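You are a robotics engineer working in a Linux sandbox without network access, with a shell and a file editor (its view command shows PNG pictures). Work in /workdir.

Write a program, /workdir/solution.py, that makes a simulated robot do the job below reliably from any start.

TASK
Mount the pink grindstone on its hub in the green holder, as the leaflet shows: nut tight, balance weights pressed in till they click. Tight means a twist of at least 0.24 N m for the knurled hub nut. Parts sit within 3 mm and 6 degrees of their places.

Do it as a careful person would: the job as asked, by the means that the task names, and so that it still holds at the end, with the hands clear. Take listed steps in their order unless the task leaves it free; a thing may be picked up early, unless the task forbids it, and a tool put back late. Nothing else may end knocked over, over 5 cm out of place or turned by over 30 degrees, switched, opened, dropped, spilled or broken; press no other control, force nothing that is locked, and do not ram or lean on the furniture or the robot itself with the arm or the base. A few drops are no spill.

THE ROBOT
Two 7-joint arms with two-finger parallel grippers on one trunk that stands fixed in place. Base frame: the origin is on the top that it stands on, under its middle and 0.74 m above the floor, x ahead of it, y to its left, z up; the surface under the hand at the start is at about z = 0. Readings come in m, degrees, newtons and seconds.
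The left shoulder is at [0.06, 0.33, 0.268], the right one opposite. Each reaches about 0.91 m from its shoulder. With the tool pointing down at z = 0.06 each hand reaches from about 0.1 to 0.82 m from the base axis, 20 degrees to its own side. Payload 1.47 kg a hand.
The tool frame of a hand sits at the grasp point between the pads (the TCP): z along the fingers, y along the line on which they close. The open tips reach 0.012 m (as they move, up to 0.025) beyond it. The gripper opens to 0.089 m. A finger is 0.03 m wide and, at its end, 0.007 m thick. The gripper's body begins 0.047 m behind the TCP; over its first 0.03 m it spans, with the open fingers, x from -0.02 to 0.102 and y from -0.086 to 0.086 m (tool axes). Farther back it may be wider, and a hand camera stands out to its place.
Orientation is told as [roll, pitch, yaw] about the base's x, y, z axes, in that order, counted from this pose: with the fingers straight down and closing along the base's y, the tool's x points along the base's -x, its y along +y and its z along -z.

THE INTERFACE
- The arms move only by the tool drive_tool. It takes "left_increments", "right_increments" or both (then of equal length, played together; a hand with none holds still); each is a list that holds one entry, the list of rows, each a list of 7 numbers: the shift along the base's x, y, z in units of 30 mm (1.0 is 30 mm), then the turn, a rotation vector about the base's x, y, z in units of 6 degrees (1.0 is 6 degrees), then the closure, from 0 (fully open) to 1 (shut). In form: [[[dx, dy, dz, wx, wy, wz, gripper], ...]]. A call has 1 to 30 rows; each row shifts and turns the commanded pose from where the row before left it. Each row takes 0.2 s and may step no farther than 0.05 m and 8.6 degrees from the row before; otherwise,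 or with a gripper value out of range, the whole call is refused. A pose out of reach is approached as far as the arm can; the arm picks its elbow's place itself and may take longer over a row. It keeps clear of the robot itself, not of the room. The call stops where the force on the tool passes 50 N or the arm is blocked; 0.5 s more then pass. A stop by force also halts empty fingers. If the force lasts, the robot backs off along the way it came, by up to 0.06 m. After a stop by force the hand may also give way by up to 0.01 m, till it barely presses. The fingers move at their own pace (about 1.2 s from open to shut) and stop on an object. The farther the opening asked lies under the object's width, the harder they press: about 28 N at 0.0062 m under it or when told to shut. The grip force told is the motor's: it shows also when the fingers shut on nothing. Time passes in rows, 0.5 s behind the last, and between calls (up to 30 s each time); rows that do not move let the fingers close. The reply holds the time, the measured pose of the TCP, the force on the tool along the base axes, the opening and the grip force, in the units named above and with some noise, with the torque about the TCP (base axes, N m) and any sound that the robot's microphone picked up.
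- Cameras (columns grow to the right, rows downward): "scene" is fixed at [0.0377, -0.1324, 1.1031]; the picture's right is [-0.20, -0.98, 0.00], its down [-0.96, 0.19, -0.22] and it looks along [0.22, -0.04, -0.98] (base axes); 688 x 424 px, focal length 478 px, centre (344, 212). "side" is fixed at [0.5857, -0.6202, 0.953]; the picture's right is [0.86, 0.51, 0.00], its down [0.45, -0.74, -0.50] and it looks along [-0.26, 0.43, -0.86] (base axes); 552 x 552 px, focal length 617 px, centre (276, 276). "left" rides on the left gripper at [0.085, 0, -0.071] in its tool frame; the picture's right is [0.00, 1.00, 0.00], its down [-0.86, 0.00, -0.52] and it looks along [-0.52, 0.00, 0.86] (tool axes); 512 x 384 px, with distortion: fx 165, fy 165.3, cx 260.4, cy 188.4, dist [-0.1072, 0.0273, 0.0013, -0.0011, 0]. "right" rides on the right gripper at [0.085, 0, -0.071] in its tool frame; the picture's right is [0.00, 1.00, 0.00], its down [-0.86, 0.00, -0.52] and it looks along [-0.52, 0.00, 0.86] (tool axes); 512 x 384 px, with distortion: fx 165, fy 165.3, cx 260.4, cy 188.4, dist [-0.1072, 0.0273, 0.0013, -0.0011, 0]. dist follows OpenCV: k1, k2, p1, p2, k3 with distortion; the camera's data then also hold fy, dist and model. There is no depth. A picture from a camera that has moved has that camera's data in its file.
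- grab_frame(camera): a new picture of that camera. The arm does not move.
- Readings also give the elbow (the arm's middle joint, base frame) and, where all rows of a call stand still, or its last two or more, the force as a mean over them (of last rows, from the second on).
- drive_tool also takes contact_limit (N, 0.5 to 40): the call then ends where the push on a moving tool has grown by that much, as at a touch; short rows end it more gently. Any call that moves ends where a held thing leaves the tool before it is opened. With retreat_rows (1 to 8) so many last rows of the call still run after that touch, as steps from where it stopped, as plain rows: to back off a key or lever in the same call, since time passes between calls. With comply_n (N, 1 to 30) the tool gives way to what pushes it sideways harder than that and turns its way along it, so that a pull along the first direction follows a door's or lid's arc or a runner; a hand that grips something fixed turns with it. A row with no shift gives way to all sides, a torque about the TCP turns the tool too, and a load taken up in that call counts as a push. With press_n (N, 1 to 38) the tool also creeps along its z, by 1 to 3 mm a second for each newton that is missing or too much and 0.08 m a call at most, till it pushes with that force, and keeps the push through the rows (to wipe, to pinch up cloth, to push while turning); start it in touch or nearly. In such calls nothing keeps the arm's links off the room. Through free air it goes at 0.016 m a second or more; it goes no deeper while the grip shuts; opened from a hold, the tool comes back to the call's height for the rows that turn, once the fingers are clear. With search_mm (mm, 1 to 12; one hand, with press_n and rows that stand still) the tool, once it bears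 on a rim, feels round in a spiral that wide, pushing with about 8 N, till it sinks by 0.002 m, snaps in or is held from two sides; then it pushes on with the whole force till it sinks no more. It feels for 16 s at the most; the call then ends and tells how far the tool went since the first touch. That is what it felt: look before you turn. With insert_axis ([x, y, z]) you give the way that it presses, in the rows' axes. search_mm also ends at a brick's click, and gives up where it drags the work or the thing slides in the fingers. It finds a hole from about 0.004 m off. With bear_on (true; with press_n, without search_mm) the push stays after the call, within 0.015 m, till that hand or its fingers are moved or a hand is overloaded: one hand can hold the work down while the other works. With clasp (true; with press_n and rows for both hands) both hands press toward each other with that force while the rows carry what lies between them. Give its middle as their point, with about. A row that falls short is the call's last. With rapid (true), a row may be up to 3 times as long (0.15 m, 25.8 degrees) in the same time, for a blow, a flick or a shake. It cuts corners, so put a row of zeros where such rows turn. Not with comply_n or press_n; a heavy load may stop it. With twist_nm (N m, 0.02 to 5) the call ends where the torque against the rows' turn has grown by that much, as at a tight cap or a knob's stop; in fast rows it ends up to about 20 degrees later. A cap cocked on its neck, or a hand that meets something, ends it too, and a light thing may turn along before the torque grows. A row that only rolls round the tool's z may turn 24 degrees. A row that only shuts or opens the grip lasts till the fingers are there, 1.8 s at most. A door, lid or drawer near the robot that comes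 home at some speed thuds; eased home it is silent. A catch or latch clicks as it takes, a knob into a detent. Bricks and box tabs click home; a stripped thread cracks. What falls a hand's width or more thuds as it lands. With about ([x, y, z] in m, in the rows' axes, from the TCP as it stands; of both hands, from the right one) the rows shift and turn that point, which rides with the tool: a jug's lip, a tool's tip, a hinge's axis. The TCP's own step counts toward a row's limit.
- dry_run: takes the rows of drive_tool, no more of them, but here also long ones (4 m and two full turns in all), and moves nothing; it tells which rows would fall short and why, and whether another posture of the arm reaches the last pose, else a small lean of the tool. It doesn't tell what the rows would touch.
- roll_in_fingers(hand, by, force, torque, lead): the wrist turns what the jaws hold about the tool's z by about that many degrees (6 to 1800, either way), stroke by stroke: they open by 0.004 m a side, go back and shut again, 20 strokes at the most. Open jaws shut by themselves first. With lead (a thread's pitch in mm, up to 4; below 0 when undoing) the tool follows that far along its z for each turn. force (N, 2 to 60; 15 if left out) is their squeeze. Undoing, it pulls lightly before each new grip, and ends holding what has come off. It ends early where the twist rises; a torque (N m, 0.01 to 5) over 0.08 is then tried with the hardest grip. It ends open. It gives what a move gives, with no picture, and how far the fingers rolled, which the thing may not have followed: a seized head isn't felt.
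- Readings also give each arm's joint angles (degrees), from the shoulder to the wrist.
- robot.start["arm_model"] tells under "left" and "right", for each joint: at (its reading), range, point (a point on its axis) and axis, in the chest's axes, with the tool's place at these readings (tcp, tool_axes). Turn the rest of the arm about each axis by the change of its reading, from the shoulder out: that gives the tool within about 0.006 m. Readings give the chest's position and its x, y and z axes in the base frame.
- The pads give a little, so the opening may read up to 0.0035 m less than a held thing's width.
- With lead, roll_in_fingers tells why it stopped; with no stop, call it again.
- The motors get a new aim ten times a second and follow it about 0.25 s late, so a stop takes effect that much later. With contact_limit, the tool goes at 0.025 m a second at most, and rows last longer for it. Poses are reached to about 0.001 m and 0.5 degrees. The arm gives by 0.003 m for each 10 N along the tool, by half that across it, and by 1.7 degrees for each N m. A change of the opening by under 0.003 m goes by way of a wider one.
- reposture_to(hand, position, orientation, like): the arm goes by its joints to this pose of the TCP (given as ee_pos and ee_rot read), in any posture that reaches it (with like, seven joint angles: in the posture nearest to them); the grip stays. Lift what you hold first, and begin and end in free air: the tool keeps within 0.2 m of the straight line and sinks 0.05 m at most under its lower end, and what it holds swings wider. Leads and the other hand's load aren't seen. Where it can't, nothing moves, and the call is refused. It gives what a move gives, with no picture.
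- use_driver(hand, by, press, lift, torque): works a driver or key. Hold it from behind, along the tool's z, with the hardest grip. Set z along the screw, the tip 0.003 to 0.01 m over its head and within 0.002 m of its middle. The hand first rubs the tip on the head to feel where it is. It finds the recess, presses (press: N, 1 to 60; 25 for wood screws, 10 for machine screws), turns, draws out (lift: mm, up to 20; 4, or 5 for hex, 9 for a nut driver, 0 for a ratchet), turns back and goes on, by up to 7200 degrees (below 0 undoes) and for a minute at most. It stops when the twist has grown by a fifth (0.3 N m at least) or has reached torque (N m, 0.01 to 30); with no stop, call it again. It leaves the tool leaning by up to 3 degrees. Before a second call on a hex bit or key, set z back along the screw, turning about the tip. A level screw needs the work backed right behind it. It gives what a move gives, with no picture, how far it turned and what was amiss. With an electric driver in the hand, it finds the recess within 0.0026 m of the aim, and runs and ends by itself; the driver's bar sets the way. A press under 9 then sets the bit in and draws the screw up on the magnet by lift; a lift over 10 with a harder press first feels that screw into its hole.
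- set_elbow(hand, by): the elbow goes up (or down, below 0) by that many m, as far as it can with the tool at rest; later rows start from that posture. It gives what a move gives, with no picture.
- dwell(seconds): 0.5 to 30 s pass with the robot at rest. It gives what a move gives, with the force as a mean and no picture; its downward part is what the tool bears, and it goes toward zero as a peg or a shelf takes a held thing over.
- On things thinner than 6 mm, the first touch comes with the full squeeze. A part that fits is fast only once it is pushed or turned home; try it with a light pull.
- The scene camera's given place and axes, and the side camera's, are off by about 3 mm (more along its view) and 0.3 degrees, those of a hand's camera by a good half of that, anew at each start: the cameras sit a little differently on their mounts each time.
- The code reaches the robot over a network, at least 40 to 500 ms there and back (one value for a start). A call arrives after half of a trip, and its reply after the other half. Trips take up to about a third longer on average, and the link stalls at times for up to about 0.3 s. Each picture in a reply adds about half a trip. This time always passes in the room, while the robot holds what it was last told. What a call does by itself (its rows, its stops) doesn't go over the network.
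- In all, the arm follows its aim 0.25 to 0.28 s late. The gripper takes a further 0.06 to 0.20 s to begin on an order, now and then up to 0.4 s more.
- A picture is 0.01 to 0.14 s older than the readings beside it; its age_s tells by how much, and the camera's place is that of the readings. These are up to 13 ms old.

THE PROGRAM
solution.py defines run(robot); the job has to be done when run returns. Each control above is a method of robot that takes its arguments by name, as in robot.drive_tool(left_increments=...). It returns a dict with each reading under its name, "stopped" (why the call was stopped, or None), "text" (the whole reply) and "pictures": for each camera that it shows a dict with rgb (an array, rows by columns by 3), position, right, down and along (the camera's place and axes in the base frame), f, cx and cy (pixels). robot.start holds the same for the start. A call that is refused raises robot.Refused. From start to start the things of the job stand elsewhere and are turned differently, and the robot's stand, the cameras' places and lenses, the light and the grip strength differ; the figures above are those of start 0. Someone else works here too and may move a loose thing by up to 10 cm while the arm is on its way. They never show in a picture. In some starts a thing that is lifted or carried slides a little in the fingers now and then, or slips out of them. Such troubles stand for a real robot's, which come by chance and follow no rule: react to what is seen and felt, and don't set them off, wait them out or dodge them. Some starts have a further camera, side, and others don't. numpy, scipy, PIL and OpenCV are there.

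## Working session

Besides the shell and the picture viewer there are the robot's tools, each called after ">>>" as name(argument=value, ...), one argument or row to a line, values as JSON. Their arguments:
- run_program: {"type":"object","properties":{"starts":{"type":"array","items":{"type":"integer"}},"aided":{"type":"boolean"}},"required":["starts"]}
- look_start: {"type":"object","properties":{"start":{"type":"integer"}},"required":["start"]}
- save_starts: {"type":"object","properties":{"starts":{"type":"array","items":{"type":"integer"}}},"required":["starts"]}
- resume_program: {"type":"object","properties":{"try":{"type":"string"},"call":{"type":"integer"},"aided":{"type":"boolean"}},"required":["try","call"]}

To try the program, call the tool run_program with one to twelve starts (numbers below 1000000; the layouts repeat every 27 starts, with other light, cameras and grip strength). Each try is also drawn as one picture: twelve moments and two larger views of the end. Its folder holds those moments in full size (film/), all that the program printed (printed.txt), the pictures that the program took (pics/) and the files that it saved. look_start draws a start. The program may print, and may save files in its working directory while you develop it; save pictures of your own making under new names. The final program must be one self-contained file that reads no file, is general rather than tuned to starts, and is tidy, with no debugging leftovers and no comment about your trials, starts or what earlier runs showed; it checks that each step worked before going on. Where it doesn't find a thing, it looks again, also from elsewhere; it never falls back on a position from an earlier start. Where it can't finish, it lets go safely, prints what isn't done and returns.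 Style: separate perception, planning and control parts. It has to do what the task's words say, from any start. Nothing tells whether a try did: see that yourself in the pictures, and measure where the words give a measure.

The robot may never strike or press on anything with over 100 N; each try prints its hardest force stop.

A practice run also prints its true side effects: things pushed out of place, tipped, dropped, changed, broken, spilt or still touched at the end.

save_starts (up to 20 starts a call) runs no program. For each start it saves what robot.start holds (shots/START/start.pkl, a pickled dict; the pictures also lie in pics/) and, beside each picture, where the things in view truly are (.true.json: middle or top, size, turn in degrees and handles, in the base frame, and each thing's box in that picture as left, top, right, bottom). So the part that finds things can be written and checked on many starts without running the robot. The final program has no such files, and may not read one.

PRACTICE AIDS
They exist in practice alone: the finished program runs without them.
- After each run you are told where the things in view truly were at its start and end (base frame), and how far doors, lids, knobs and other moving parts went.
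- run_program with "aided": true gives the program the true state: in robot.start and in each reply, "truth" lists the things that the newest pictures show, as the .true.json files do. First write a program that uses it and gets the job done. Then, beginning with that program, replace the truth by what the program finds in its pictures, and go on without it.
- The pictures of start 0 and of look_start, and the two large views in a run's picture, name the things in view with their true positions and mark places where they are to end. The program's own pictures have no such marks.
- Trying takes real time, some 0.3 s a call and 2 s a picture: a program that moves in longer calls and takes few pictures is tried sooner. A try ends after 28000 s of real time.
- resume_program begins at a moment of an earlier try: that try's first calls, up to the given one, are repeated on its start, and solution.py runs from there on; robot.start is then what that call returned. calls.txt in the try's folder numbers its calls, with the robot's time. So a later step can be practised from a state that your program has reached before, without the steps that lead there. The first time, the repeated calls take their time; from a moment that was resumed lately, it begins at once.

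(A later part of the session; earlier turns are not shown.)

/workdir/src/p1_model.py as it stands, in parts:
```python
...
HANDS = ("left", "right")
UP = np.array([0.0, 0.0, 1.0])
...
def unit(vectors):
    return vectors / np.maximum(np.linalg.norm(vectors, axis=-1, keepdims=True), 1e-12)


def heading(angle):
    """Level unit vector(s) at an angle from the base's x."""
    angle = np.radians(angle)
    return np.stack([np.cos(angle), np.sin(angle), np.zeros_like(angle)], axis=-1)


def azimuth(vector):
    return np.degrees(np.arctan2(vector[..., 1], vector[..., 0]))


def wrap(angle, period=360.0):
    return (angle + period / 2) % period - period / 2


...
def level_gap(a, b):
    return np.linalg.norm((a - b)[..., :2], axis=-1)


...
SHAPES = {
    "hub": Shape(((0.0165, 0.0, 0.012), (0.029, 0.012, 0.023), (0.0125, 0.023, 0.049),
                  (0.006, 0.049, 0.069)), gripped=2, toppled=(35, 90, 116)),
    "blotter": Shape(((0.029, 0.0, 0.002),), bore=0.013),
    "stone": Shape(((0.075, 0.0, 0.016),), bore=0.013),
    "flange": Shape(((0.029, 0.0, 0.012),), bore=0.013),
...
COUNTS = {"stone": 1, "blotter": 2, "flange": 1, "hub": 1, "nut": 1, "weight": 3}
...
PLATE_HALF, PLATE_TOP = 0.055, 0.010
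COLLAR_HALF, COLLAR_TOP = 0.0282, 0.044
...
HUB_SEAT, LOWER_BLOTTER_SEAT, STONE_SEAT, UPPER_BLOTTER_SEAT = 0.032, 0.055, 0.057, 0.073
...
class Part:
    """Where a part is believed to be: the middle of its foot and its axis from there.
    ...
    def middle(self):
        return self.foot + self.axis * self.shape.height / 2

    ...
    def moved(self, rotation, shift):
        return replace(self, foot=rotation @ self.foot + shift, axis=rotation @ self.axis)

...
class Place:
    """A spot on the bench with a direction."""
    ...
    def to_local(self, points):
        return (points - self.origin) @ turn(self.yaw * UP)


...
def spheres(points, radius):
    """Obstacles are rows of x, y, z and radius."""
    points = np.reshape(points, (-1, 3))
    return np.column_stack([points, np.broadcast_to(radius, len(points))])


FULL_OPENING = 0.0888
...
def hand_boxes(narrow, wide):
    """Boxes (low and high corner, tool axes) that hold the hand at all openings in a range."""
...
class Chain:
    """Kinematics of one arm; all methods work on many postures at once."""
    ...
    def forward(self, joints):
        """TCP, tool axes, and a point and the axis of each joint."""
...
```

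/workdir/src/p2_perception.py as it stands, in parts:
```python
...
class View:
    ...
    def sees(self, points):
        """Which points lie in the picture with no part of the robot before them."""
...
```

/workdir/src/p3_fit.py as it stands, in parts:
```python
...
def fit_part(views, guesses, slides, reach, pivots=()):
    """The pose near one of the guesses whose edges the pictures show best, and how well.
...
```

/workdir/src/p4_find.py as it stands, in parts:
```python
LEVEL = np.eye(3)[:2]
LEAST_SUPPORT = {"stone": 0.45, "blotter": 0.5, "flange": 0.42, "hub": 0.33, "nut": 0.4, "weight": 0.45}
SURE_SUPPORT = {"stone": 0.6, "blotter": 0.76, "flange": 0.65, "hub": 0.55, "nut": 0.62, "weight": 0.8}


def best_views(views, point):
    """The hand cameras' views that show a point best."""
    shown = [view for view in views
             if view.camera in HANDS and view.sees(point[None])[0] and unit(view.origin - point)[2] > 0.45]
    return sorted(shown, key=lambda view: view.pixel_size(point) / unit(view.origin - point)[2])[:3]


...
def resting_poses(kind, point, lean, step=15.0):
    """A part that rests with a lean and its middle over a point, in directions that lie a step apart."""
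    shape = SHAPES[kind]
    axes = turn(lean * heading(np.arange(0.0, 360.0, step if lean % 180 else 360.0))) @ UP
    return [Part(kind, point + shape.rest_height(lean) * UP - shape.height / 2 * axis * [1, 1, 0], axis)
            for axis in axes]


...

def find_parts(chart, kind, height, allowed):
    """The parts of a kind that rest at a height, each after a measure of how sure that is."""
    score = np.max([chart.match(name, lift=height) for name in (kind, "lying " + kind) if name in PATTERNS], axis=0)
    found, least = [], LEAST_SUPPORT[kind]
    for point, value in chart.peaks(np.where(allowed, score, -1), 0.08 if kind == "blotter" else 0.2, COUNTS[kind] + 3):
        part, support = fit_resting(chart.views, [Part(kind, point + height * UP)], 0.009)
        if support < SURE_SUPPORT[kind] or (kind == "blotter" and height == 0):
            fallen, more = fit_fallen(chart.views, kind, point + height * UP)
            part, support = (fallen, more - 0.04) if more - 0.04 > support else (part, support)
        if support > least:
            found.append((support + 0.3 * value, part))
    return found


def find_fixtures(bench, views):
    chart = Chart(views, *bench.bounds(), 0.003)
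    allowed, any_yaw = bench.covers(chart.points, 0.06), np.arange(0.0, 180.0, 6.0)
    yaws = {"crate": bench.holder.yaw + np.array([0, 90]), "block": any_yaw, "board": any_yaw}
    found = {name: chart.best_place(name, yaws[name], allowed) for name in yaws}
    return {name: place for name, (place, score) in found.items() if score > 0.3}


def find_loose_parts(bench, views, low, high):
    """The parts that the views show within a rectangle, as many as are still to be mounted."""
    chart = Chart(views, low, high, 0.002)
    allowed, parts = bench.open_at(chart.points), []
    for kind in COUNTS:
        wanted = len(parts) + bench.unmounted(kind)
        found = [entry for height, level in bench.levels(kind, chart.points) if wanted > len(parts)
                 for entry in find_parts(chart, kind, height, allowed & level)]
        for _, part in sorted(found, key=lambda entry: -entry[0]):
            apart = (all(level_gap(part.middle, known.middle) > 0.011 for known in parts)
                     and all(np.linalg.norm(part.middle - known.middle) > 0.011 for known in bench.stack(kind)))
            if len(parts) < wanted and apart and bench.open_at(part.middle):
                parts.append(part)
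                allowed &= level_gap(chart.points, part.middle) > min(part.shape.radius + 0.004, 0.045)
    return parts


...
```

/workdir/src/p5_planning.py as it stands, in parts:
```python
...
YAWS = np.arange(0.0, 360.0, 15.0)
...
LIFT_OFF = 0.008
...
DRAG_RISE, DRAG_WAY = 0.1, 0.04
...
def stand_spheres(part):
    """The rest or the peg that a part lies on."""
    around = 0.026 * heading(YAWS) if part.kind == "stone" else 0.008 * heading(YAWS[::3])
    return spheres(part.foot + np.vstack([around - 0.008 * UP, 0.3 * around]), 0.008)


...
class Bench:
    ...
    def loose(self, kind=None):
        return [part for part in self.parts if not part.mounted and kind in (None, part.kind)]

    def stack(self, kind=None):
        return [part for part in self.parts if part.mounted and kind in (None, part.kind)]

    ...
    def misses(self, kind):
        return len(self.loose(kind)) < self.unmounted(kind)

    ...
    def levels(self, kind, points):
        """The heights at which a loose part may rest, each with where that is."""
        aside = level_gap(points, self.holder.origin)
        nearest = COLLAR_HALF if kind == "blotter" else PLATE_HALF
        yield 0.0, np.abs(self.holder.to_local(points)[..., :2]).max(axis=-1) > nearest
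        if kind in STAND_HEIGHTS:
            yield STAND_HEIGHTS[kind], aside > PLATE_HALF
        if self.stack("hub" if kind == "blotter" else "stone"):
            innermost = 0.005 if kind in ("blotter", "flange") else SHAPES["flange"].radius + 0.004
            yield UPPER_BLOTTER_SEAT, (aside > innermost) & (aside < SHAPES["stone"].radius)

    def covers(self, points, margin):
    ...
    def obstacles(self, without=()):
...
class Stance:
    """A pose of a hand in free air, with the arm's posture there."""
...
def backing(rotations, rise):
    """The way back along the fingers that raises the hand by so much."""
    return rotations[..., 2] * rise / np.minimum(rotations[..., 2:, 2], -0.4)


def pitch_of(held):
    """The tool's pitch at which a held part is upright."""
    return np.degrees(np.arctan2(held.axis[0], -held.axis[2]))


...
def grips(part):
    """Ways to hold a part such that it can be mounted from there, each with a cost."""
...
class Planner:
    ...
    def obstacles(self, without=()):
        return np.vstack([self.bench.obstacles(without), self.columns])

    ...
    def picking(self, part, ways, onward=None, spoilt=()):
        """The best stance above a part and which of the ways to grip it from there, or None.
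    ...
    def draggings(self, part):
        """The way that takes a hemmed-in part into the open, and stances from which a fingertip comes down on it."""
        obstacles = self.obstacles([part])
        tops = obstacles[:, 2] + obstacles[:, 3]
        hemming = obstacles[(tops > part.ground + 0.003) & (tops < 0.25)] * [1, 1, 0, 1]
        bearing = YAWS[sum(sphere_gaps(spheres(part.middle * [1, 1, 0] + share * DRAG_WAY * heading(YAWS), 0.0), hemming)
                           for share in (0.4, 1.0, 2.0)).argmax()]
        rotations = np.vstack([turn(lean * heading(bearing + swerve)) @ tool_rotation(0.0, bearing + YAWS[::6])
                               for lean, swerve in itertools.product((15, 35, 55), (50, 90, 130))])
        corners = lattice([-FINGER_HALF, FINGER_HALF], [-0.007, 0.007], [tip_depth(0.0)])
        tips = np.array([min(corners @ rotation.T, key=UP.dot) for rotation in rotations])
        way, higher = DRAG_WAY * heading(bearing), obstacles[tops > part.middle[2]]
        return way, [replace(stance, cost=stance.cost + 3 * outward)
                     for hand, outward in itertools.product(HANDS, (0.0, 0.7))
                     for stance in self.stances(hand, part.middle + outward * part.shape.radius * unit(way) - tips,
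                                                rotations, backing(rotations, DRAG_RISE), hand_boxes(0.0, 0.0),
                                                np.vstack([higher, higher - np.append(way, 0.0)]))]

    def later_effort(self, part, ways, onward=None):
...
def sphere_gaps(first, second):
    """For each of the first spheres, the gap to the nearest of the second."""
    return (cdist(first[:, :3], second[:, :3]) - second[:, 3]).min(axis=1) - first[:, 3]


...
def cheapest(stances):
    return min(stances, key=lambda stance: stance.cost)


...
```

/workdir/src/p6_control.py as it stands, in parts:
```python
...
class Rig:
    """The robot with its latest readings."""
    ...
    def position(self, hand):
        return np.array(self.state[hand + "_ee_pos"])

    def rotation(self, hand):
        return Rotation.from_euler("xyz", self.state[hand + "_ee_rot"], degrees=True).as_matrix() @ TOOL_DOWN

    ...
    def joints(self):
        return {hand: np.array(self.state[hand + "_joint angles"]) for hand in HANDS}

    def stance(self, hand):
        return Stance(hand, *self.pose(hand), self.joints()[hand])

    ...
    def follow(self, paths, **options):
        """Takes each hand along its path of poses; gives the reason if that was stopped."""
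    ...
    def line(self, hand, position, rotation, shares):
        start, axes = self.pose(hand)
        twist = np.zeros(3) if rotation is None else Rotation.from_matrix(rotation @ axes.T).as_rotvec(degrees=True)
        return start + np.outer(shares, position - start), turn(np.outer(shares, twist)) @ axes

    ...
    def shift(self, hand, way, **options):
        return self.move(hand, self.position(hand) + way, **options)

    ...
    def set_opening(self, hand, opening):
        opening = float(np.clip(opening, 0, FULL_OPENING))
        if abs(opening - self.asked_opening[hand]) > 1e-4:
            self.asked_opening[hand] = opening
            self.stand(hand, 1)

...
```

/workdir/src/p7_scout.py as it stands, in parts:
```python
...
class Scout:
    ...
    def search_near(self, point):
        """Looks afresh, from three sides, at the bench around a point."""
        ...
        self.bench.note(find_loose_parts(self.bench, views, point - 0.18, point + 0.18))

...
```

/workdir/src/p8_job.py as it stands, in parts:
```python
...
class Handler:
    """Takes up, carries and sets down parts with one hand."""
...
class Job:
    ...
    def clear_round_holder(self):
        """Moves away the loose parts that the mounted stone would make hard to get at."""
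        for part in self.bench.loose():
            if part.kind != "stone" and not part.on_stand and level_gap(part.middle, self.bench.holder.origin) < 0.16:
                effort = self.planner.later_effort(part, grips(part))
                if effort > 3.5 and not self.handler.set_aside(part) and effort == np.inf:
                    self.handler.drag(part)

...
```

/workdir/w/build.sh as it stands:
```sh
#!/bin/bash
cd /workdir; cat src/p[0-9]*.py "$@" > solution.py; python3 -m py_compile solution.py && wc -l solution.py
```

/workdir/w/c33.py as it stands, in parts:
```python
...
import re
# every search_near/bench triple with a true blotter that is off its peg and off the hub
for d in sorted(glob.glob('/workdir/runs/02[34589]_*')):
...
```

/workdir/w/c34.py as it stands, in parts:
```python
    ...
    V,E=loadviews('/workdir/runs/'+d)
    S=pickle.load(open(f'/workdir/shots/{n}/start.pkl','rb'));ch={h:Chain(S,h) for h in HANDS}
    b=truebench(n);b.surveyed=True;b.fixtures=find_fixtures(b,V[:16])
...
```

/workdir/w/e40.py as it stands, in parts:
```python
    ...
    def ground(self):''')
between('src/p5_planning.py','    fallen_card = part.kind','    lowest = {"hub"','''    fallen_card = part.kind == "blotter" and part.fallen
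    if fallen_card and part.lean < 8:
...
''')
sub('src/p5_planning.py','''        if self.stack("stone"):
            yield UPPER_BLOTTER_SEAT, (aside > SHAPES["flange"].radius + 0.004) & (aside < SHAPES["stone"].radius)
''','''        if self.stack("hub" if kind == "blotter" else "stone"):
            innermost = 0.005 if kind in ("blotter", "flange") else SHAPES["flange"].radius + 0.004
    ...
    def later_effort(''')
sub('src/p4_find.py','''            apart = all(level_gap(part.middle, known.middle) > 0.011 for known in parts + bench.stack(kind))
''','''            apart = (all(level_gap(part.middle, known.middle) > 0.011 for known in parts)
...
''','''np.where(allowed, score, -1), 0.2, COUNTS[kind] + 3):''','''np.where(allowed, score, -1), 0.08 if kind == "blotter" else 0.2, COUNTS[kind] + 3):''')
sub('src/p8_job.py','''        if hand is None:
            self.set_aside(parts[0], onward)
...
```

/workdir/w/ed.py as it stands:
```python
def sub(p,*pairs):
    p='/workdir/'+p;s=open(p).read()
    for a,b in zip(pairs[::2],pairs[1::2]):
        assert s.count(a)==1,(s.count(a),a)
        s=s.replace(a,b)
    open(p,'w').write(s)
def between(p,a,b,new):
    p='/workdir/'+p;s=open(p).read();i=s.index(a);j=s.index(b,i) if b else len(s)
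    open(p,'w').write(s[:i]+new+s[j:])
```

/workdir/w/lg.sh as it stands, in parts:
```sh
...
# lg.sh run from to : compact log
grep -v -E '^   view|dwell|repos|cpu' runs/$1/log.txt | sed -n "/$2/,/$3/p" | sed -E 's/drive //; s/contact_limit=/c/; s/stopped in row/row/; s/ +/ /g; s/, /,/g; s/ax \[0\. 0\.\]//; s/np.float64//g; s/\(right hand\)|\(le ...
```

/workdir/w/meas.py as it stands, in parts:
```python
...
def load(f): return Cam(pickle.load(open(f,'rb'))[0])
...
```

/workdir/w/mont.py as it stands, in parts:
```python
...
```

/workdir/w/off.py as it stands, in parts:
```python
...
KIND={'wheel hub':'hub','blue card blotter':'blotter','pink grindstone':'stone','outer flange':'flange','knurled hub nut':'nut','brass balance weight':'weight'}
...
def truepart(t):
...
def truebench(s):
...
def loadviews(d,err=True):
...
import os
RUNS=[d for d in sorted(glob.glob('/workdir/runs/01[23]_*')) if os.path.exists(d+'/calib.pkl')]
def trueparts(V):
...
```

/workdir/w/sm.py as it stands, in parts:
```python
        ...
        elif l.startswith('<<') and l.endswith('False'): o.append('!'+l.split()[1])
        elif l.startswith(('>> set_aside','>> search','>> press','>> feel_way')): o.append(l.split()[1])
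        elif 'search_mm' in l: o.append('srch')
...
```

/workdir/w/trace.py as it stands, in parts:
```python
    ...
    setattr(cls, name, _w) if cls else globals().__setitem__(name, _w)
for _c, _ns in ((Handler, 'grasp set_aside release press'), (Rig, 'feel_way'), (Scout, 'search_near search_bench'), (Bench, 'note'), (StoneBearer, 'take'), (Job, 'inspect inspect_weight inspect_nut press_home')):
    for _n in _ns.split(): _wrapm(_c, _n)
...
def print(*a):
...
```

```bash
cd /workdir/w; python3 - <<'EOF'
from ed import *
sub('src/p5_planning.py','''        bearing = YAWS[sum(sphere_gaps(spheres(part.middle * [1, 1, 0] + share * DRAG_WAY * heading(YAWS), 0.0), hemming)
                           for share in (0.4, 1.0, 2.0)).argmax()]
''','''        rings = [spheres(part.middle * [1, 1, 0] + share * DRAG_WAY * heading(YAWS), 0.0) for share in (0.4, 1.0, 2.0)]
        bearing = YAWS[sum(sphere_gaps(ring, hemming) for ring in rings).argmax()]
''')
EOF
cat > c40.py <<'EOF'
from off import *
import re
def one(d,maxn=4):
    n=int(d.split('start')[1])%27
    V,E=loadviews(d)
    S=pickle.load(open(f'/workdir/shots/{n}/start.pkl','rb'));ch={h:Chain(S,h) for h in HANDS}
    b0=truebench(n);b0.surveyed=True;b0.fixtures=find_fixtures(b0,V[:16]);b0.holder=Place(*E['holder'])
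    for p in b0.loose('blotter'): b0.stands.append(stand_spheres(p))
    seen=[];i=0
    while i<len(V)-2:
        if not all('search_near' in v.tag for v in V[i:i+3]): i+=1;continue
        vs=V[i:i+3];i+=3;T=[]
        for v in vs:
            for t in v.truth:
                if t['name'] in KIND and all(np.linalg.norm(np.subtract(t['centre'],u['centre']))>0.002 or t['name']!=u['name'] for u in T): T.append(t)
        b=replace(b0,parts=[truepart(t) for t in T])
        for p,t in zip(b.parts,T): p.mounted=level_gap(p.foot,b.holder.origin)<0.003 and t['tilt']<4
        F=[(p,t) for p,t in zip(b.parts,T) if not p.mounted and all(level_gap(p.middle,q.middle)>0.004 or p.kind!=q.kind for q in b0.parts) and sum(v.sees(p.middle[None])[0] and unit(v.origin-p.middle)[2]>0.7 for v in vs)>=2]
        F=[(p,t) for p,t in F if sum(np.linalg.norm(np.subtract(t['centre'],c))<0.003 for c in seen)<2]
        if not F: continue
        b.parts=[p for p in b.parts if all(p is not q for q,_ in F)]
        if b.stack('stone') and not any(p.foot[2]<0.06 for p in b.stack('blotter')): b.parts.append(Part('blotter',b.holder.origin+LOWER_BLOTTER_SEAT*UP,mounted=True))
        for v in vs: v.screens=list(b.parts)
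        c=np.mean([v.origin for v in vs],0)*[1,1,0];t0=time.time()
        found=find_loose_parts(b,vs,c-0.18,c+0.18);dt=time.time()-t0
        false=[(p.kind,p.middle.round(3),round(p.lean)) for p in found if all(KIND[t['name']]!=p.kind or np.linalg.norm(p.middle-t['centre'])>0.008 for t in T)]
        for p,t in F:
            seen.append(t['centre']);G=[q for q in found if q.kind==p.kind and np.linalg.norm(q.middle-t['centre'])<0.008]
            o=f"{d[-11:]} v{vs[0].id} {p.kind} {(b.holder.to_local(np.array(t['centre']))*1000).round()} tilt {t['tilt']}"
            if not G: print(o,'NOT FOUND',false,'%.0fs'%dt,flush=True);continue
            q=G[0];P=Planner(ch,replace(b,parts=b.parts+[q]));t0=time.time()
            r=P.picking(q,grips(q)) if not (q.kind=='hub' and q.lying) else None
            w,st=P.draggings(q)
            print(o,((q.middle-t['centre'])*1000).round(1),round(q.lean),r and (r[0].hand[0],round(r[0].cost,1),round(pitch_of(r[1]))),'drag',round(wrap(azimuth(w)-b.holder.yaw)),len(st),st and round(cheapest(st).cost,1),false or '','%.0fs %.0fs'%(dt,time.time()-t0),flush=True)
for a in sys.argv[1:]:
    for d in sorted(glob.glob('/workdir/runs/'+a)): one(d)
EOF
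export OMP_NUM_THREADS=1; (python3 c40.py '030_start8*' > /tmp/a.txt 2>&1 &  python3 c40.py '030_start9*' '028_start72' '029_start84' > /tmp/b.txt 2>&1; wait); cat /tmp/a.txt /tmp/b.txt | sed 's/np.float64//g'
```

```text
030_start84 v26 blotter [37. 58. 11.] tilt 158 [ 0.   0.2 -0.1] 23 ('l', (3.4), 15) drag 45 0 []  17s 2s
030_start84 v35 blotter [37. 58. 11.] tilt 158 [-0.4  0.3  0.6] 24 ('r', (3.0), 15) drag 45 0 []  23s 2s
030_start86 v26 blotter [22. 29. 38.] tilt 68 NOT FOUND [] 5s
030_start86 v32 blotter [22. 29. 38.] tilt 68 NOT FOUND [('blotter', array([ 0.353, -0.144,  0.032]), 21)] 16s
030_start86 v63 blotter [26. 52. 16.] tilt 33 [-1.4  0.5  3.9] 36 None drag 90 0 []  5s 3s
030_start86 v74 blotter [26. 52. 16.] tilt 33 NOT FOUND [('blotter', array([ 0.342, -0.122,  0.001]), 0)] 6s
030_start87 v29 blotter [-16. 299.   6.] tilt 11 [-0.5 -0.2 -0.4] 13 ('r', (3.1), 15) drag -30 0 []  15s 2s
030_start87 v59 blotter [ -8. 264.   1.] tilt 0 [-0.6 -0.4  0. ] 0 ('r', (0.6), 45) drag 0 0 [] [('nut', array([0.149, 0.332, 0.015]), 90)] 12s 1s
030_start87 v66 blotter [ -7. 267.   1.] tilt 0 [-0.6  0.3  0. ] 0 ('r', (0.6), 45) drag 0 0 []  13s 1s
030_start87 v73 blotter [ -8. 268.   1.] tilt 0 [ 0.3 -0.1  0. ] 0 ('r', (0.6), 55) drag 0 0 []  17s 1s
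030_start87 v85 blotter [-11. 261.   1.] tilt 0 [0.1 0.4 0. ] 0 ('r', (0.6), 45) drag 0 0 []  15s 1s
030_start87 v90 blotter [-11. 261.   1.] tilt 0 [-0.3 -0.4  0. ] 0 ('r', (0.6), 45) drag 0 0 []  15s 1s
030_start88 v29 blotter [ 87. 260.  15.] tilt 31 [ 0.4 -0.1 -0.7] 32 ('r', (2.4), -15) drag -120 0 []  20s 2s
030_start88 v59 blotter [103. 236.   6.] tilt 11 [ 0.  -0.4 -0.5] 13 ('r', (0.7), -15) drag -75 0 []  23s 2s
030_start89 v29 blotter [-38. 261.   6.] tilt 11 [ 0.2 -0.  -0.6] 12 ('r', (6.4), 15) drag -15 0 []  23s 2s
030_start89 v60 blotter [14. 23. 88.] tilt 31 NOT FOUND [('blotter', array([ 0.369, -0.049,  0.021]), 0)] 9s
030_start89 v74 blotter [14. 23. 88.] tilt 31 NOT FOUND [('blotter', array([ 0.343, -0.056,  0.074]), 0)] 12s
030_start90 v26 blotter [22. 32. 37.] tilt 62 [ 0.7 -0.3 -2.7] 60 ('r', (1.8), 0) drag 105 0 []  6s 1s
030_start91 v26 blotter [37. 61. 11.] tilt 20 [ 0.2  0.5 -0.4] 21 ('l', (2.4), 15) drag 30 0 []  14s 2s
030_start91 v35 blotter [37. 61. 11.] tilt 20 [ 0.1  0.3 -0.2] 22 ('l', (2.5), 15) drag 30 0 []  24s 2s
030_start91 v68 blotter [ 8. 13. 92.] tilt 42 NOT FOUND [] 7s
030_start91 v82 blotter [ 8. 13. 92.] tilt 42 NOT FOUND [] 7s
030_start92 v34 blotter [ 77. 117.  15.] tilt 29 [-0.   0.5 -0.8] 31 ('l', (1.9), 15) drag -60 0 []  21s 2s
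030_start92 v43 blotter [ 77. 117.  15.] tilt 29 [ 0.4  0.6 -0.7] 31 ('l', (1.7), 15) drag -60 0 []  19s 2s
030_start92 v70 blotter [69. 97.  6.] tilt 11 [-0.7 -0.1 -1. ] 13 ('l', (1.6), 15) drag -45 0 []  11s 3s
028_start72 v60 flange [-8. 12. 96.] tilt 43 NOT FOUND [('flange', array([ 0.348, -0.177,  0.079]), 0)] 3s
028_start72 v74 flange [-8. 12. 96.] tilt 43 NOT FOUND [] 4s
029_start84 v59 blotter [102. 339.   7.] tilt 13 [-0.3 -0.4 -0.3] 14 ('l', (5.9), 15) drag -15 0 []  26s 2s
029_start84 v62 blotter [102. 339.   7.] tilt 13 [-0.2 -0.6 -0.2] 14 ('l', (5.9), 15) drag -15 0 []  23s 2s
```

```bash
cd /workdir; cat src/p3_fit.py | sed -n 1,150p; grep -n "def peaks" -A16 src/p2_perception.py; grep -n '"blotter"' src/p2_perception.py
```

```text
def pierced(shape, points, eye, nearest):
    """Which lines from points to the eye (part's axes) run through the part, from `nearest` of the way on."""
    rays = eye - points + 1e-12
    closest = -(points * rays)[:, :2].sum(axis=1) / (rays[:, :2] ** 2).sum(axis=1)
    hit = np.zeros(len(points), bool)
    for radius, bottom, top in shape.sections:
        ends = np.sort([(z - points[:, 2]) / rays[:, 2] for z in (bottom + 1e-5, top - 1e-5)], axis=0)
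        first, last = np.clip(ends, nearest, 1)
        radii = [level_gap(points + rays * way[:, None], 0) for way in (first, last, np.clip(closest, first, last))]
        hit |= (last > first) & (radii[2] < radius - 1e-4) & (np.maximum(*radii[:2]) > shape.bore + 1e-4)
    return hit


def in_sight(view, points, kind):
    """Which points of a part are hidden neither by the robot nor, well before them, by parts of another kind."""
    seen = view.sees(points)
    for part in view.screens:
        if part.kind != kind:
            local = (np.vstack([points, view.origin]) - part.foot) @ part.frame
            seen &= ~pierced(part.shape, local[:-1], local[-1], 0.06)
    return seen


def outline(view, part):
    """The part's edges that a view shows, in the part's axes: points and the edges' directions.

    Only steel parts show clear edges within their silhouette.
    """
    shape, frame = part.shape, part.frame
    eye = (view.origin - part.foot) @ frame
    round_sections = shape.sections[1:] if part.kind == "hub" else shape.sections
    points, directions = [], []
    for radius, bottom, top in round_sections + (((shape.bore, 0.0, shape.height),) if shape.bore else ()):
        around = heading(np.linspace(0, 360, int(np.clip(radius * 2500, 20, 90)), endpoint=False))
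        for height in (bottom, top):
            points.append(around * radius + height * UP)
            directions.append(np.cross(UP, around) * (-1 if radius == shape.bore else 1) * np.sign(eye[2] - height))
        if level_gap(eye, 0) > radius != shape.bore:
            heights = spaced(bottom, top, 0.002 / max(level_gap(unit(eye), 0), 0.1))[1:-1]
            for side in (-1, 1):
                bearing = azimuth(eye) + side * np.degrees(np.arccos(radius / level_gap(eye, 0)))
                points.append(heading(bearing) * radius + np.outer(heights, UP))
                directions.append(np.tile(side * UP, (len(heights), 1)))
    points, directions = np.vstack(points), np.vstack(directions)
    shown = ~pierced(shape, points, eye, 0.0 if part.kind in ("hub", "nut") else -1.0)
    shown &= in_sight(view, points @ frame.T + part.foot, part.kind)
    return points[shown], directions[shown]


def edge_pixels(view, points, directions):
    """Where edges lie in the picture, and their normals there."""
    pixels = view.project(points)
    along = unit(view.project(points + 1e-4 * directions) - pixels)
    return pixels, along[:, ::-1] * [-1, 1]


def edge_support(view, pixels, normals):
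    """How clearly the picture shows an edge with that normal at each pixel, from 0 to 1."""
    excess = np.maximum(view.contrast(pixels, normals) - view.contrast(pixels, normals[:, ::-1] * [-1, 1]), 0)
    return excess / (excess + 0.05 * (view.sample(pixels).mean(axis=-1) + 0.2))


def seek_edges(view, points, directions, reach):
    """For each model edge, the picture's edge within `reach` pixels: where, normal and weight."""
    pixels, normals = edge_pixels(view, points, directions)
    offsets = np.arange(-reach - 0.25, reach + 0.3, 0.25)
    profile = view.contrast(pixels[:, None] + offsets[:, None] * normals[:, None], normals[:, None])
    profile = ndimage.gaussian_filter1d(profile, 1.0, axis=1, mode="nearest")
    before, middle, after = profile[:, :-2], profile[:, 1:-1], profile[:, 2:]
    merit = middle * (middle >= before) * (middle > after) * np.exp(-0.5 * (offsets[1:-1] / reach) ** 2)
    best = np.arange(len(pixels)), merit.argmax(axis=1)
    bend = np.maximum(2 * middle[best] - before[best] - after[best], 1e-9)
    offset = offsets[1:-1][best[1]] + 0.125 * np.clip((after[best] - before[best]) / bend, -1, 1)
    found = pixels + offset[:, None] * normals
    return found, normals, edge_support(view, found, normals) * (merit[best] > 0)


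def seek_outline(view, points, directions, reach):
    """As seek_edges, but all the edges shift together, which is surer from afar."""
    pixels, normals = edge_pixels(view, points, directions)
    shifts = lattice(*[spaced(-reach, reach, 0.75)] * 2)
    support = edge_support(view, pixels + shifts[:, None], normals).mean(axis=1)
    return pixels + shifts[support.argmax()], normals, np.full(len(pixels), 0.1)


FINE_STAGES = ((seek_edges, 2.0), (seek_edges, 1.25))


def settle(model, spreads, stages):
    """Parameters near zero with which the edges of model(parameters) lie on those of the pictures."""
    spreads = np.append(spreads, 0.5)
    scaled = np.zeros(len(spreads))
    for seek, reach in stages:
        targets = [seek(*edges, reach) for edges in model((scaled * spreads)[:-1])]

        def misses(trial):
            *parameters, swell = trial * spreads
            rows = [(((view.project(points) - found) * normals).sum(axis=1) + swell) * weights
                    for (view, points, _), (found, normals, weights) in zip(model(np.array(parameters)), targets)]
            return np.concatenate(rows + [0.3 * trial * targets[0][2].max()])

        scaled = least_squares(misses, scaled, loss="cauchy", f_scale=0.3, max_nfev=12).x
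    return (scaled * spreads)[:-1]


def colour_fits(views, part):
    """A blotter has the outline of both flanges, but it alone is blue."""
    if part.kind not in ("blotter", "flange"):
        return True
    points = (0.023 * heading(np.arange(0.0, 360.0, 15.0)) + part.shape.height * UP) @ part.frame.T + part.foot
    blue = np.concatenate([likeness(view.sample(view.project(points)), "blue")[in_sight(view, points, part.kind)]
                           for view in views])
    return len(blue) == 0 or (blue.mean() > 0.45) == (part.kind == "blotter")


def fit_part(views, guesses, slides, reach, pivots=()):
    """The pose near one of the guesses whose edges the pictures show best, and how well.

    The part may shift along `slides` (by `reach` along the first two) and turn about `pivots`.
    """
    slides, pivots = np.array(slides), np.reshape(pivots, (-1, 3))
    step = min(view.pixel_size(guesses[0].middle) for view in views)
    shifts = lattice(*[spaced(-reach, reach, step)] * 2) @ slides[:2]

    def edges(part):
        found = [(view, *outline(view, part)) for view in views]
        return [(view, points @ part.frame.T + part.foot, directions @ part.frame.T)
                for view, points, directions in found if len(points) >= 8]

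    def support(part, offsets):
        rows = [edge_support(view, view.project(points + offsets[:, None]), edge_pixels(view, points, directions)[1])
                for view, points, directions in edges(part)]
        return np.hstack(rows).mean(axis=1) if rows else np.zeros(len(offsets))

    scores = np.array([support(guess, shifts) for guess in guesses])
    guess, shift = np.unravel_index(scores.argmax(), scores.shape)
    start = guesses[guess].moved(np.eye(3), shifts[shift])
    shown = edges(start)
    if not shown or not scores.any():
        return guesses[0], 0.0

    def motion(parameters):
        rotation = turn(parameters[len(slides):] @ pivots)
        return rotation, start.middle - rotation @ start.middle + parameters[:len(slides)] @ slides

    def model(parameters):
        rotation, offset = motion(parameters)
        return [(view, points @ rotation.T + offset, directions @ rotation.T) for view, points, directions in shown]
217:    def peaks(self, score, least, count):
218-        """The best points of a score, each with its value."""
219-        tops = (score >= least) & (score == ndimage.maximum_filter(score, int(0.024 / self.step) | 1))
220-        order = np.argsort(-score[tops])[:count]
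221-        return list(zip(self.points[tops][order], score[tops][order]))
222-
223-
224-def find_holder(views):
225-    chart = Chart(views, (0.0, -0.6), (0.75, 0.5), 0.003)
226-    place, score = chart.best_place("holder", np.arange(0, 90, 5))
227-    return place if score > 0.4 else None
228-
229-
230-def find_leaflet(views, holder):
231-    """The leaflet faces one of the holder's sides, from beyond it."""
232-    chart = Chart(views, holder.origin - 0.6, holder.origin + 0.6, 0.006)
233-    found = []
142:    "blotter": [("blue", 0.002, ring(0.014, 0.028), 1.0), ("blue", 0.002, ring(0.0, 0.011), -0.4),
```

```bash
cd /workdir/w; python3 - <<'EOF'
from ed import *
sub('src/p5_planning.py','''        if self.stack("hub" if kind == "blotter" else "stone"):
            innermost = 0.005 if kind in ("blotter", "flange") else SHAPES["flange"].radius + 0.004
            yield UPPER_BLOTTER_SEAT, (aside > innermost) & (aside < SHAPES["stone"].radius)
''','''        if self.stack("stone"):
            yield UPPER_BLOTTER_SEAT, (aside > SHAPES["flange"].radius + 0.004) & (aside < SHAPES["stone"].radius)
''','''        way, higher = DRAG_WAY * heading(bearing), obstacles[tops > part.middle[2]]
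''','''        way, higher = DRAG_WAY * heading(bearing), obstacles[tops > part.middle[2]]
        passed = np.vstack([higher, higher[level_gap(higher[:, :3], part.middle) < 0.12] - np.append(way, 0.0)])
''','''                                                rotations, backing(rotations, DRAG_RISE), hand_boxes(0.0, 0.0),
                                                np.vstack([higher, higher - np.append(way, 0.0)]))]
''','''                                                rotations, backing(rotations, DRAG_RISE), hand_boxes(0.0, 0.0), passed)]
''')
sub('src/p4_find.py','0.08 if kind == "blotter" else 0.2','0.2',
'''"nut": 0.62, "weight": 0.8}
''','''"nut": 0.62, "weight": 0.8}
# How a fallen ring may lean on the collar or the hub: its low edge's height, its lean, its distance from their axis.
PROPPED = ((0.004, 33, 0.056), (PLATE_TOP, 49, 0.048), (PLATE_TOP, 65, 0.038),
           (UPPER_BLOTTER_SEAT, 18, 0.033), (UPPER_BLOTTER_SEAT, 31, 0.026), (UPPER_BLOTTER_SEAT, 43, 0.016))
''','''def find_parts(''','''def find_propped(views, kind, origin):
    """A ring that leans on the holder or the stack, after a measure of how sure that is; if there is one."""
    views = best_views(views, origin + COLLAR_TOP * UP)
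    poses = [pose.moved(np.eye(3), aside * heading(azimuth(pose.axis)))
             for height, lean, aside in PROPPED for pose in resting_poses(kind, origin + height * UP, lean)]
    part, support = fit_part(views, poses, np.eye(3), 0.01, LEVEL) if len(views) > 1 else (None, 0.0)
    return [(support, part)] if support > 0.8 * SURE_SUPPORT[kind] else []


def find_parts(''','''        for _, part in sorted(found''','''        if kind in ("blotter", "flange") and bench.surveyed and bench.misses(kind):
            found += find_propped(views, kind, bench.holder.origin)
        for _, part in sorted(found''')
EOF
export OMP_NUM_THREADS=1; sed -i 's/^def one/_fp=find_propped\ndef find_propped(v,k,o):\n    s=SURE_SUPPORT[k];SURE_SUPPORT[k]=0;r=_fp(v,k,o);SURE_SUPPORT[k]=s\n    for a,p in r: print("   prop",k,round(a,2),((p.middle-o)*1000).round(),round(p.lean))\n    return [e for e in r if e[0]>0.8*s]\ndef one/' c40.py; (python3 c40.py '030_start8[469]' > /tmp/a.txt 2>&1 &  python3 c40.py '030_start9*' '028_start72' '029_start84' > /tmp/b.txt 2>&1; wait); cat /tmp/a.txt /tmp/b.txt | sed 's/np.float64//g'
```

```text
030_start84 v26 blotter [37. 58. 11.] tilt 158 [ 0.   0.2 -0.1] 23 ('l', (3.4), 15) drag 45 58 0.9  10s 3s
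030_start84 v35 blotter [37. 58. 11.] tilt 158 [-0.4  0.3  0.6] 24 ('r', (3.0), 15) drag 45 70 0.8  13s 2s
030_start86 v26 blotter [22. 29. 38.] tilt 68 NOT FOUND [] 8s
030_start86 v32 blotter [22. 29. 38.] tilt 68 [ 0.  -0.   0.9] 70 ('l', (1.6), -15) drag 105 25 3.1  6s 1s
030_start86 v63 blotter [26. 52. 16.] tilt 33 [0.2 0.2 4. ] 15 None drag 90 4 3.4  5s 3s
030_start86 v74 blotter [26. 52. 16.] tilt 33 [ 0.3 -0.2  3.6] 14 None drag 90 4 3.3  4s 3s
030_start89 v29 blotter [-38. 261.   6.] tilt 11 [ 0.2 -0.  -0.6] 12 ('r', (6.4), 15) drag -15 71 2.0  11s 2s
030_start89 v60 blotter [14. 23. 88.] tilt 31 [ 0.5 -0.  -0.3] 32 ('r', (1.6), 15) drag 60 87 0.6  5s 2s
030_start89 v74 blotter [14. 23. 88.] tilt 31 [ 0.2 -0.1 -0.3] 32 ('r', (1.6), 15) drag 60 87 0.6  3s 2s
030_start90 v26 blotter [22. 32. 37.] tilt 62 [ 1.1 -0.7 -6.1] 56 ('l', (2.0), 0) drag 90 37 2.7  10s 1s
030_start91 v26 blotter [37. 61. 11.] tilt 20 [ 0.2  0.5 -0.4] 21 ('l', (2.4), 15) drag 30 75 0.5  9s 2s
030_start91 v35 blotter [37. 61. 11.] tilt 20 [ 0.1  0.3 -0.2] 22 ('l', (2.5), 15) drag 30 75 0.5  10s 2s
030_start91 v68 blotter [ 8. 13. 92.] tilt 42 [ 0.3  0.2 -0.5] 43 ('r', (1.5), 15) drag 60 47 2.3  3s 1s
030_start91 v82 blotter [ 8. 13. 92.] tilt 42 [-0.4  0.1  0.4] 43 ('r', (1.4), 15) drag 60 45 2.3  2s 1s
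030_start92 v34 blotter [ 77. 117.  15.] tilt 29 [-0.   0.5 -0.8] 31 ('l', (1.9), 15) drag -60 73 0.6  8s 1s
030_start92 v43 blotter [ 77. 117.  15.] tilt 29 [ 0.4  0.6 -0.7] 31 ('l', (1.7), 15) drag -60 73 0.6  8s 1s
030_start92 v70 blotter [69. 97.  6.] tilt 11 [-0.7 -0.1 -1. ] 13 ('l', (1.6), 15) drag -45 9 2.5  6s 2s
028_start72 v60 flange [-8. 12. 96.] tilt 43 NOT FOUND [('flange', array([ 0.391, -0.193,  0.039]), 67)] 5s
028_start72 v74 flange [-8. 12. 96.] tilt 43 NOT FOUND [] 5s
029_start84 v59 blotter [102. 339.   7.] tilt 13 [-0.3 -0.4 -0.3] 14 ('l', (5.9), 15) drag -15 29 2.4  7s 2s
029_start84 v62 blotter [102. 339.   7.] tilt 13 [-0.2 -0.6 -0.2] 14 ('l', (5.9), 15) drag -15 35 2.4  6s 2s
```

```bash
cd /workdir/w; python3 - <<'EOF'
from ed import *
between('src/p4_find.py','# How a fallen ring','\n\ndef best_views','''# How a fallen ring may lean on the collar or the hub: its low edge's height, its lean, its distance from their axis.
PROPPED_ON_PLATE = ((0.004, 33, 0.056), (PLATE_TOP, 49, 0.048), (PLATE_TOP, 65, 0.038))
PROPPED_ON_STONE = ((UPPER_BLOTTER_SEAT, 18, 0.033), (UPPER_BLOTTER_SEAT, 31, 0.026), (UPPER_BLOTTER_SEAT, 43, 0.016))
''')
between('src/p4_find.py','def find_propped','    part, support = fit_part(views, poses, np.eye(3), 0.01, LEVEL) if len(views) > 1 else (None','''def find_propped(bench, views, kind):
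    """A ring that leans on the holder or the stack, after a measure of how sure that is; if there is one."""
    origin = bench.holder.origin
    views = best_views(views, origin + COLLAR_TOP * UP)
    poses = [pose.moved(np.eye(3), aside * heading(azimuth(pose.axis)))
             for height, lean, aside in (PROPPED_ON_STONE if bench.stack("stone") else PROPPED_ON_PLATE)
             for pose in resting_poses(kind, origin + height * UP, lean)]
''')
sub('src/p4_find.py','find_propped(views, kind, bench.holder.origin)','find_propped(bench, views, kind)')
between('w/c40.py','_fp=find_propped','def one','')
EOF
cat > drop_all.py <<'EOF'

DROP = {}
def _fall(rig, hand, why, way=np.zeros(3)):
    held = DROP['pilot'].held[hand]; ask = rig.asked_opening[hand]; DROP['phase'] = None
    print(f'DROP {held.kind} {why} {rig.position(hand).round(2)}')
    rig.asked_opening[hand] = min(held.span + 0.008, FULL_OPENING)
    rig.follow({hand: rig.line(hand, rig.position(hand) + way, None, np.array([.25, .5, .75, 1]))})
    rig.set_opening(hand, ask)
_grip = Handler.grip
def _w(self, hand, part, held):
    DROP['pilot'] = self.pilot; r = _grip(self, hand, part, held)
    if 'rng' not in DROP:
        DROP['rng'] = np.random.default_rng(int(self.rig.robot.start['pictures']['scene']['rgb'].sum()))
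        DROP['todo'] = ['hub', 'blotter', 'nut', 'weight', 'flange']; DROP['skip'] = DROP['rng'].random() < 0.5
    DROP['phase'] = None
    if r and part.kind == 'blotter' and DROP['skip']: DROP['skip'] = False
    elif r and part.kind in DROP['todo']:
        DROP['todo'].remove(part.kind); DROP['phase'] = DROP['rng'].choice(['lift', 'carry', 'over'], p=[.25, .5, .25])
        if DROP['phase'] == 'lift':
            p = self.rig.position(hand); self.rig.shift(hand, LIFT_OFF * UP, speed=0.02)
            self.rig.shift(hand, backing(self.rig.rotation(hand), DROP['rng'].uniform(0.01, 0.09)))
            _fall(self.rig, hand, 'lift')
    return r
Handler.grip = _w
_cg2 = Handler.check_grip
def _w(self, hand):
    if DROP.get('phase') == 'over': _fall(self.rig, hand, 'over')
    return _cg2(self, hand)
Handler.check_grip = _w
_rep = Rig.reposture
def _w(rig, stance):
    hand = stance.hand
    if DROP.get('phase') == 'carry' and DROP['pilot'].held[hand]:
        rng = DROP['rng']; u = rng.uniform(0.0, 1.0); q0 = rig.joints()[hand]; q = q0 + u * (stance.joints - q0)
        p, R, _, _ = rig.chains[hand].forward(np.array([q, q + 0.05 * (stance.joints - q0)]))
        if _rep(rig, Stance(hand, p[0], R[0], q)):
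            _fall(rig, hand, f'{u:.2f}', unit((p[1] - p[0]) * [1, 1, 0]) * rng.uniform(0.0, 0.06))
    return _rep(rig, stance)
Rig.reposture = _w
EOF
sed -i "s/'grasp set_aside release press'/'grasp set_aside drag release press'/" trace.py; sed -i "s/'>> set_aside',/'>> set_aside','>> drag',/" sm.py
export OMP_NUM_THREADS=1; (python3 c40.py '030_start8[69]' > /tmp/a.txt 2>&1 &  python3 c40.py '030_start9[01]' '028_start72' > /tmp/b.txt 2>&1; wait); cat /tmp/a.txt /tmp/b.txt | sed 's/np.float64//g'
```

```text
030_start86 v26 blotter [22. 29. 38.] tilt 68 NOT FOUND [] 5s
030_start86 v32 blotter [22. 29. 38.] tilt 68 [ 0.  -0.   0.9] 70 ('l', (1.6), -15) drag 105 25 3.1  5s 1s
030_start86 v63 blotter [26. 52. 16.] tilt 33 NOT FOUND [] 4s
030_start86 v74 blotter [26. 52. 16.] tilt 33 NOT FOUND [] 4s
030_start89 v29 blotter [-38. 261.   6.] tilt 11 [ 0.2 -0.  -0.6] 12 ('r', (6.4), 15) drag -15 71 2.0  10s 2s
030_start89 v60 blotter [14. 23. 88.] tilt 31 [ 0.5 -0.  -0.3] 32 ('r', (1.6), 15) drag 60 87 0.6  5s 1s
030_start89 v74 blotter [14. 23. 88.] tilt 31 [ 0.2 -0.  -0.4] 32 ('r', (1.6), 15) drag 60 87 0.6  2s 1s
030_start90 v26 blotter [22. 32. 37.] tilt 62 [ 1.1 -0.7 -6.1] 56 ('l', (2.0), 0) drag 90 37 2.7  7s 1s
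030_start91 v26 blotter [37. 61. 11.] tilt 20 [ 0.2  0.5 -0.4] 21 ('l', (2.4), 15) drag 30 75 0.5  8s 2s
030_start91 v35 blotter [37. 61. 11.] tilt 20 [ 0.1  0.3 -0.2] 22 ('l', (2.5), 15) drag 30 75 0.5  7s 2s
030_start91 v68 blotter [ 8. 13. 92.] tilt 42 [ 0.3  0.2 -0.5] 43 ('r', (1.5), 15) drag 60 47 2.3  2s 0s
030_start91 v82 blotter [ 8. 13. 92.] tilt 42 [-0.4  0.1  0.3] 43 ('r', (1.4), 15) drag 60 45 2.3  2s 0s
028_start72 v60 flange [-8. 12. 96.] tilt 43 [ 0.1  0.2 -0.8] 43 ('l', (0.5), 0) drag 120 42 2.3  4s 0s
028_start72 v74 flange [-8. 12. 96.] tilt 43 [ 0.4  0.1 -0.4] 42 ('l', (0.4), 0) drag 120 46 2.3  4s 0s
```

```bash
cd /workdir/w; python3 - <<'EOF'
from ed import *
sub('src/p8_job.py','''would make hard to get at."""
''','''would make hard to get at."""
        if any(map(self.bench.misses, COUNTS)):
            self.scout.search_near(self.bench.holder.origin)
''')
EOF
cd ..; w/build.sh; awk 'length>120{print FILENAME": "FNR}' src/*; cp -r src /workdir/w/src_bak_034
```

```text
2465 solution.py
```

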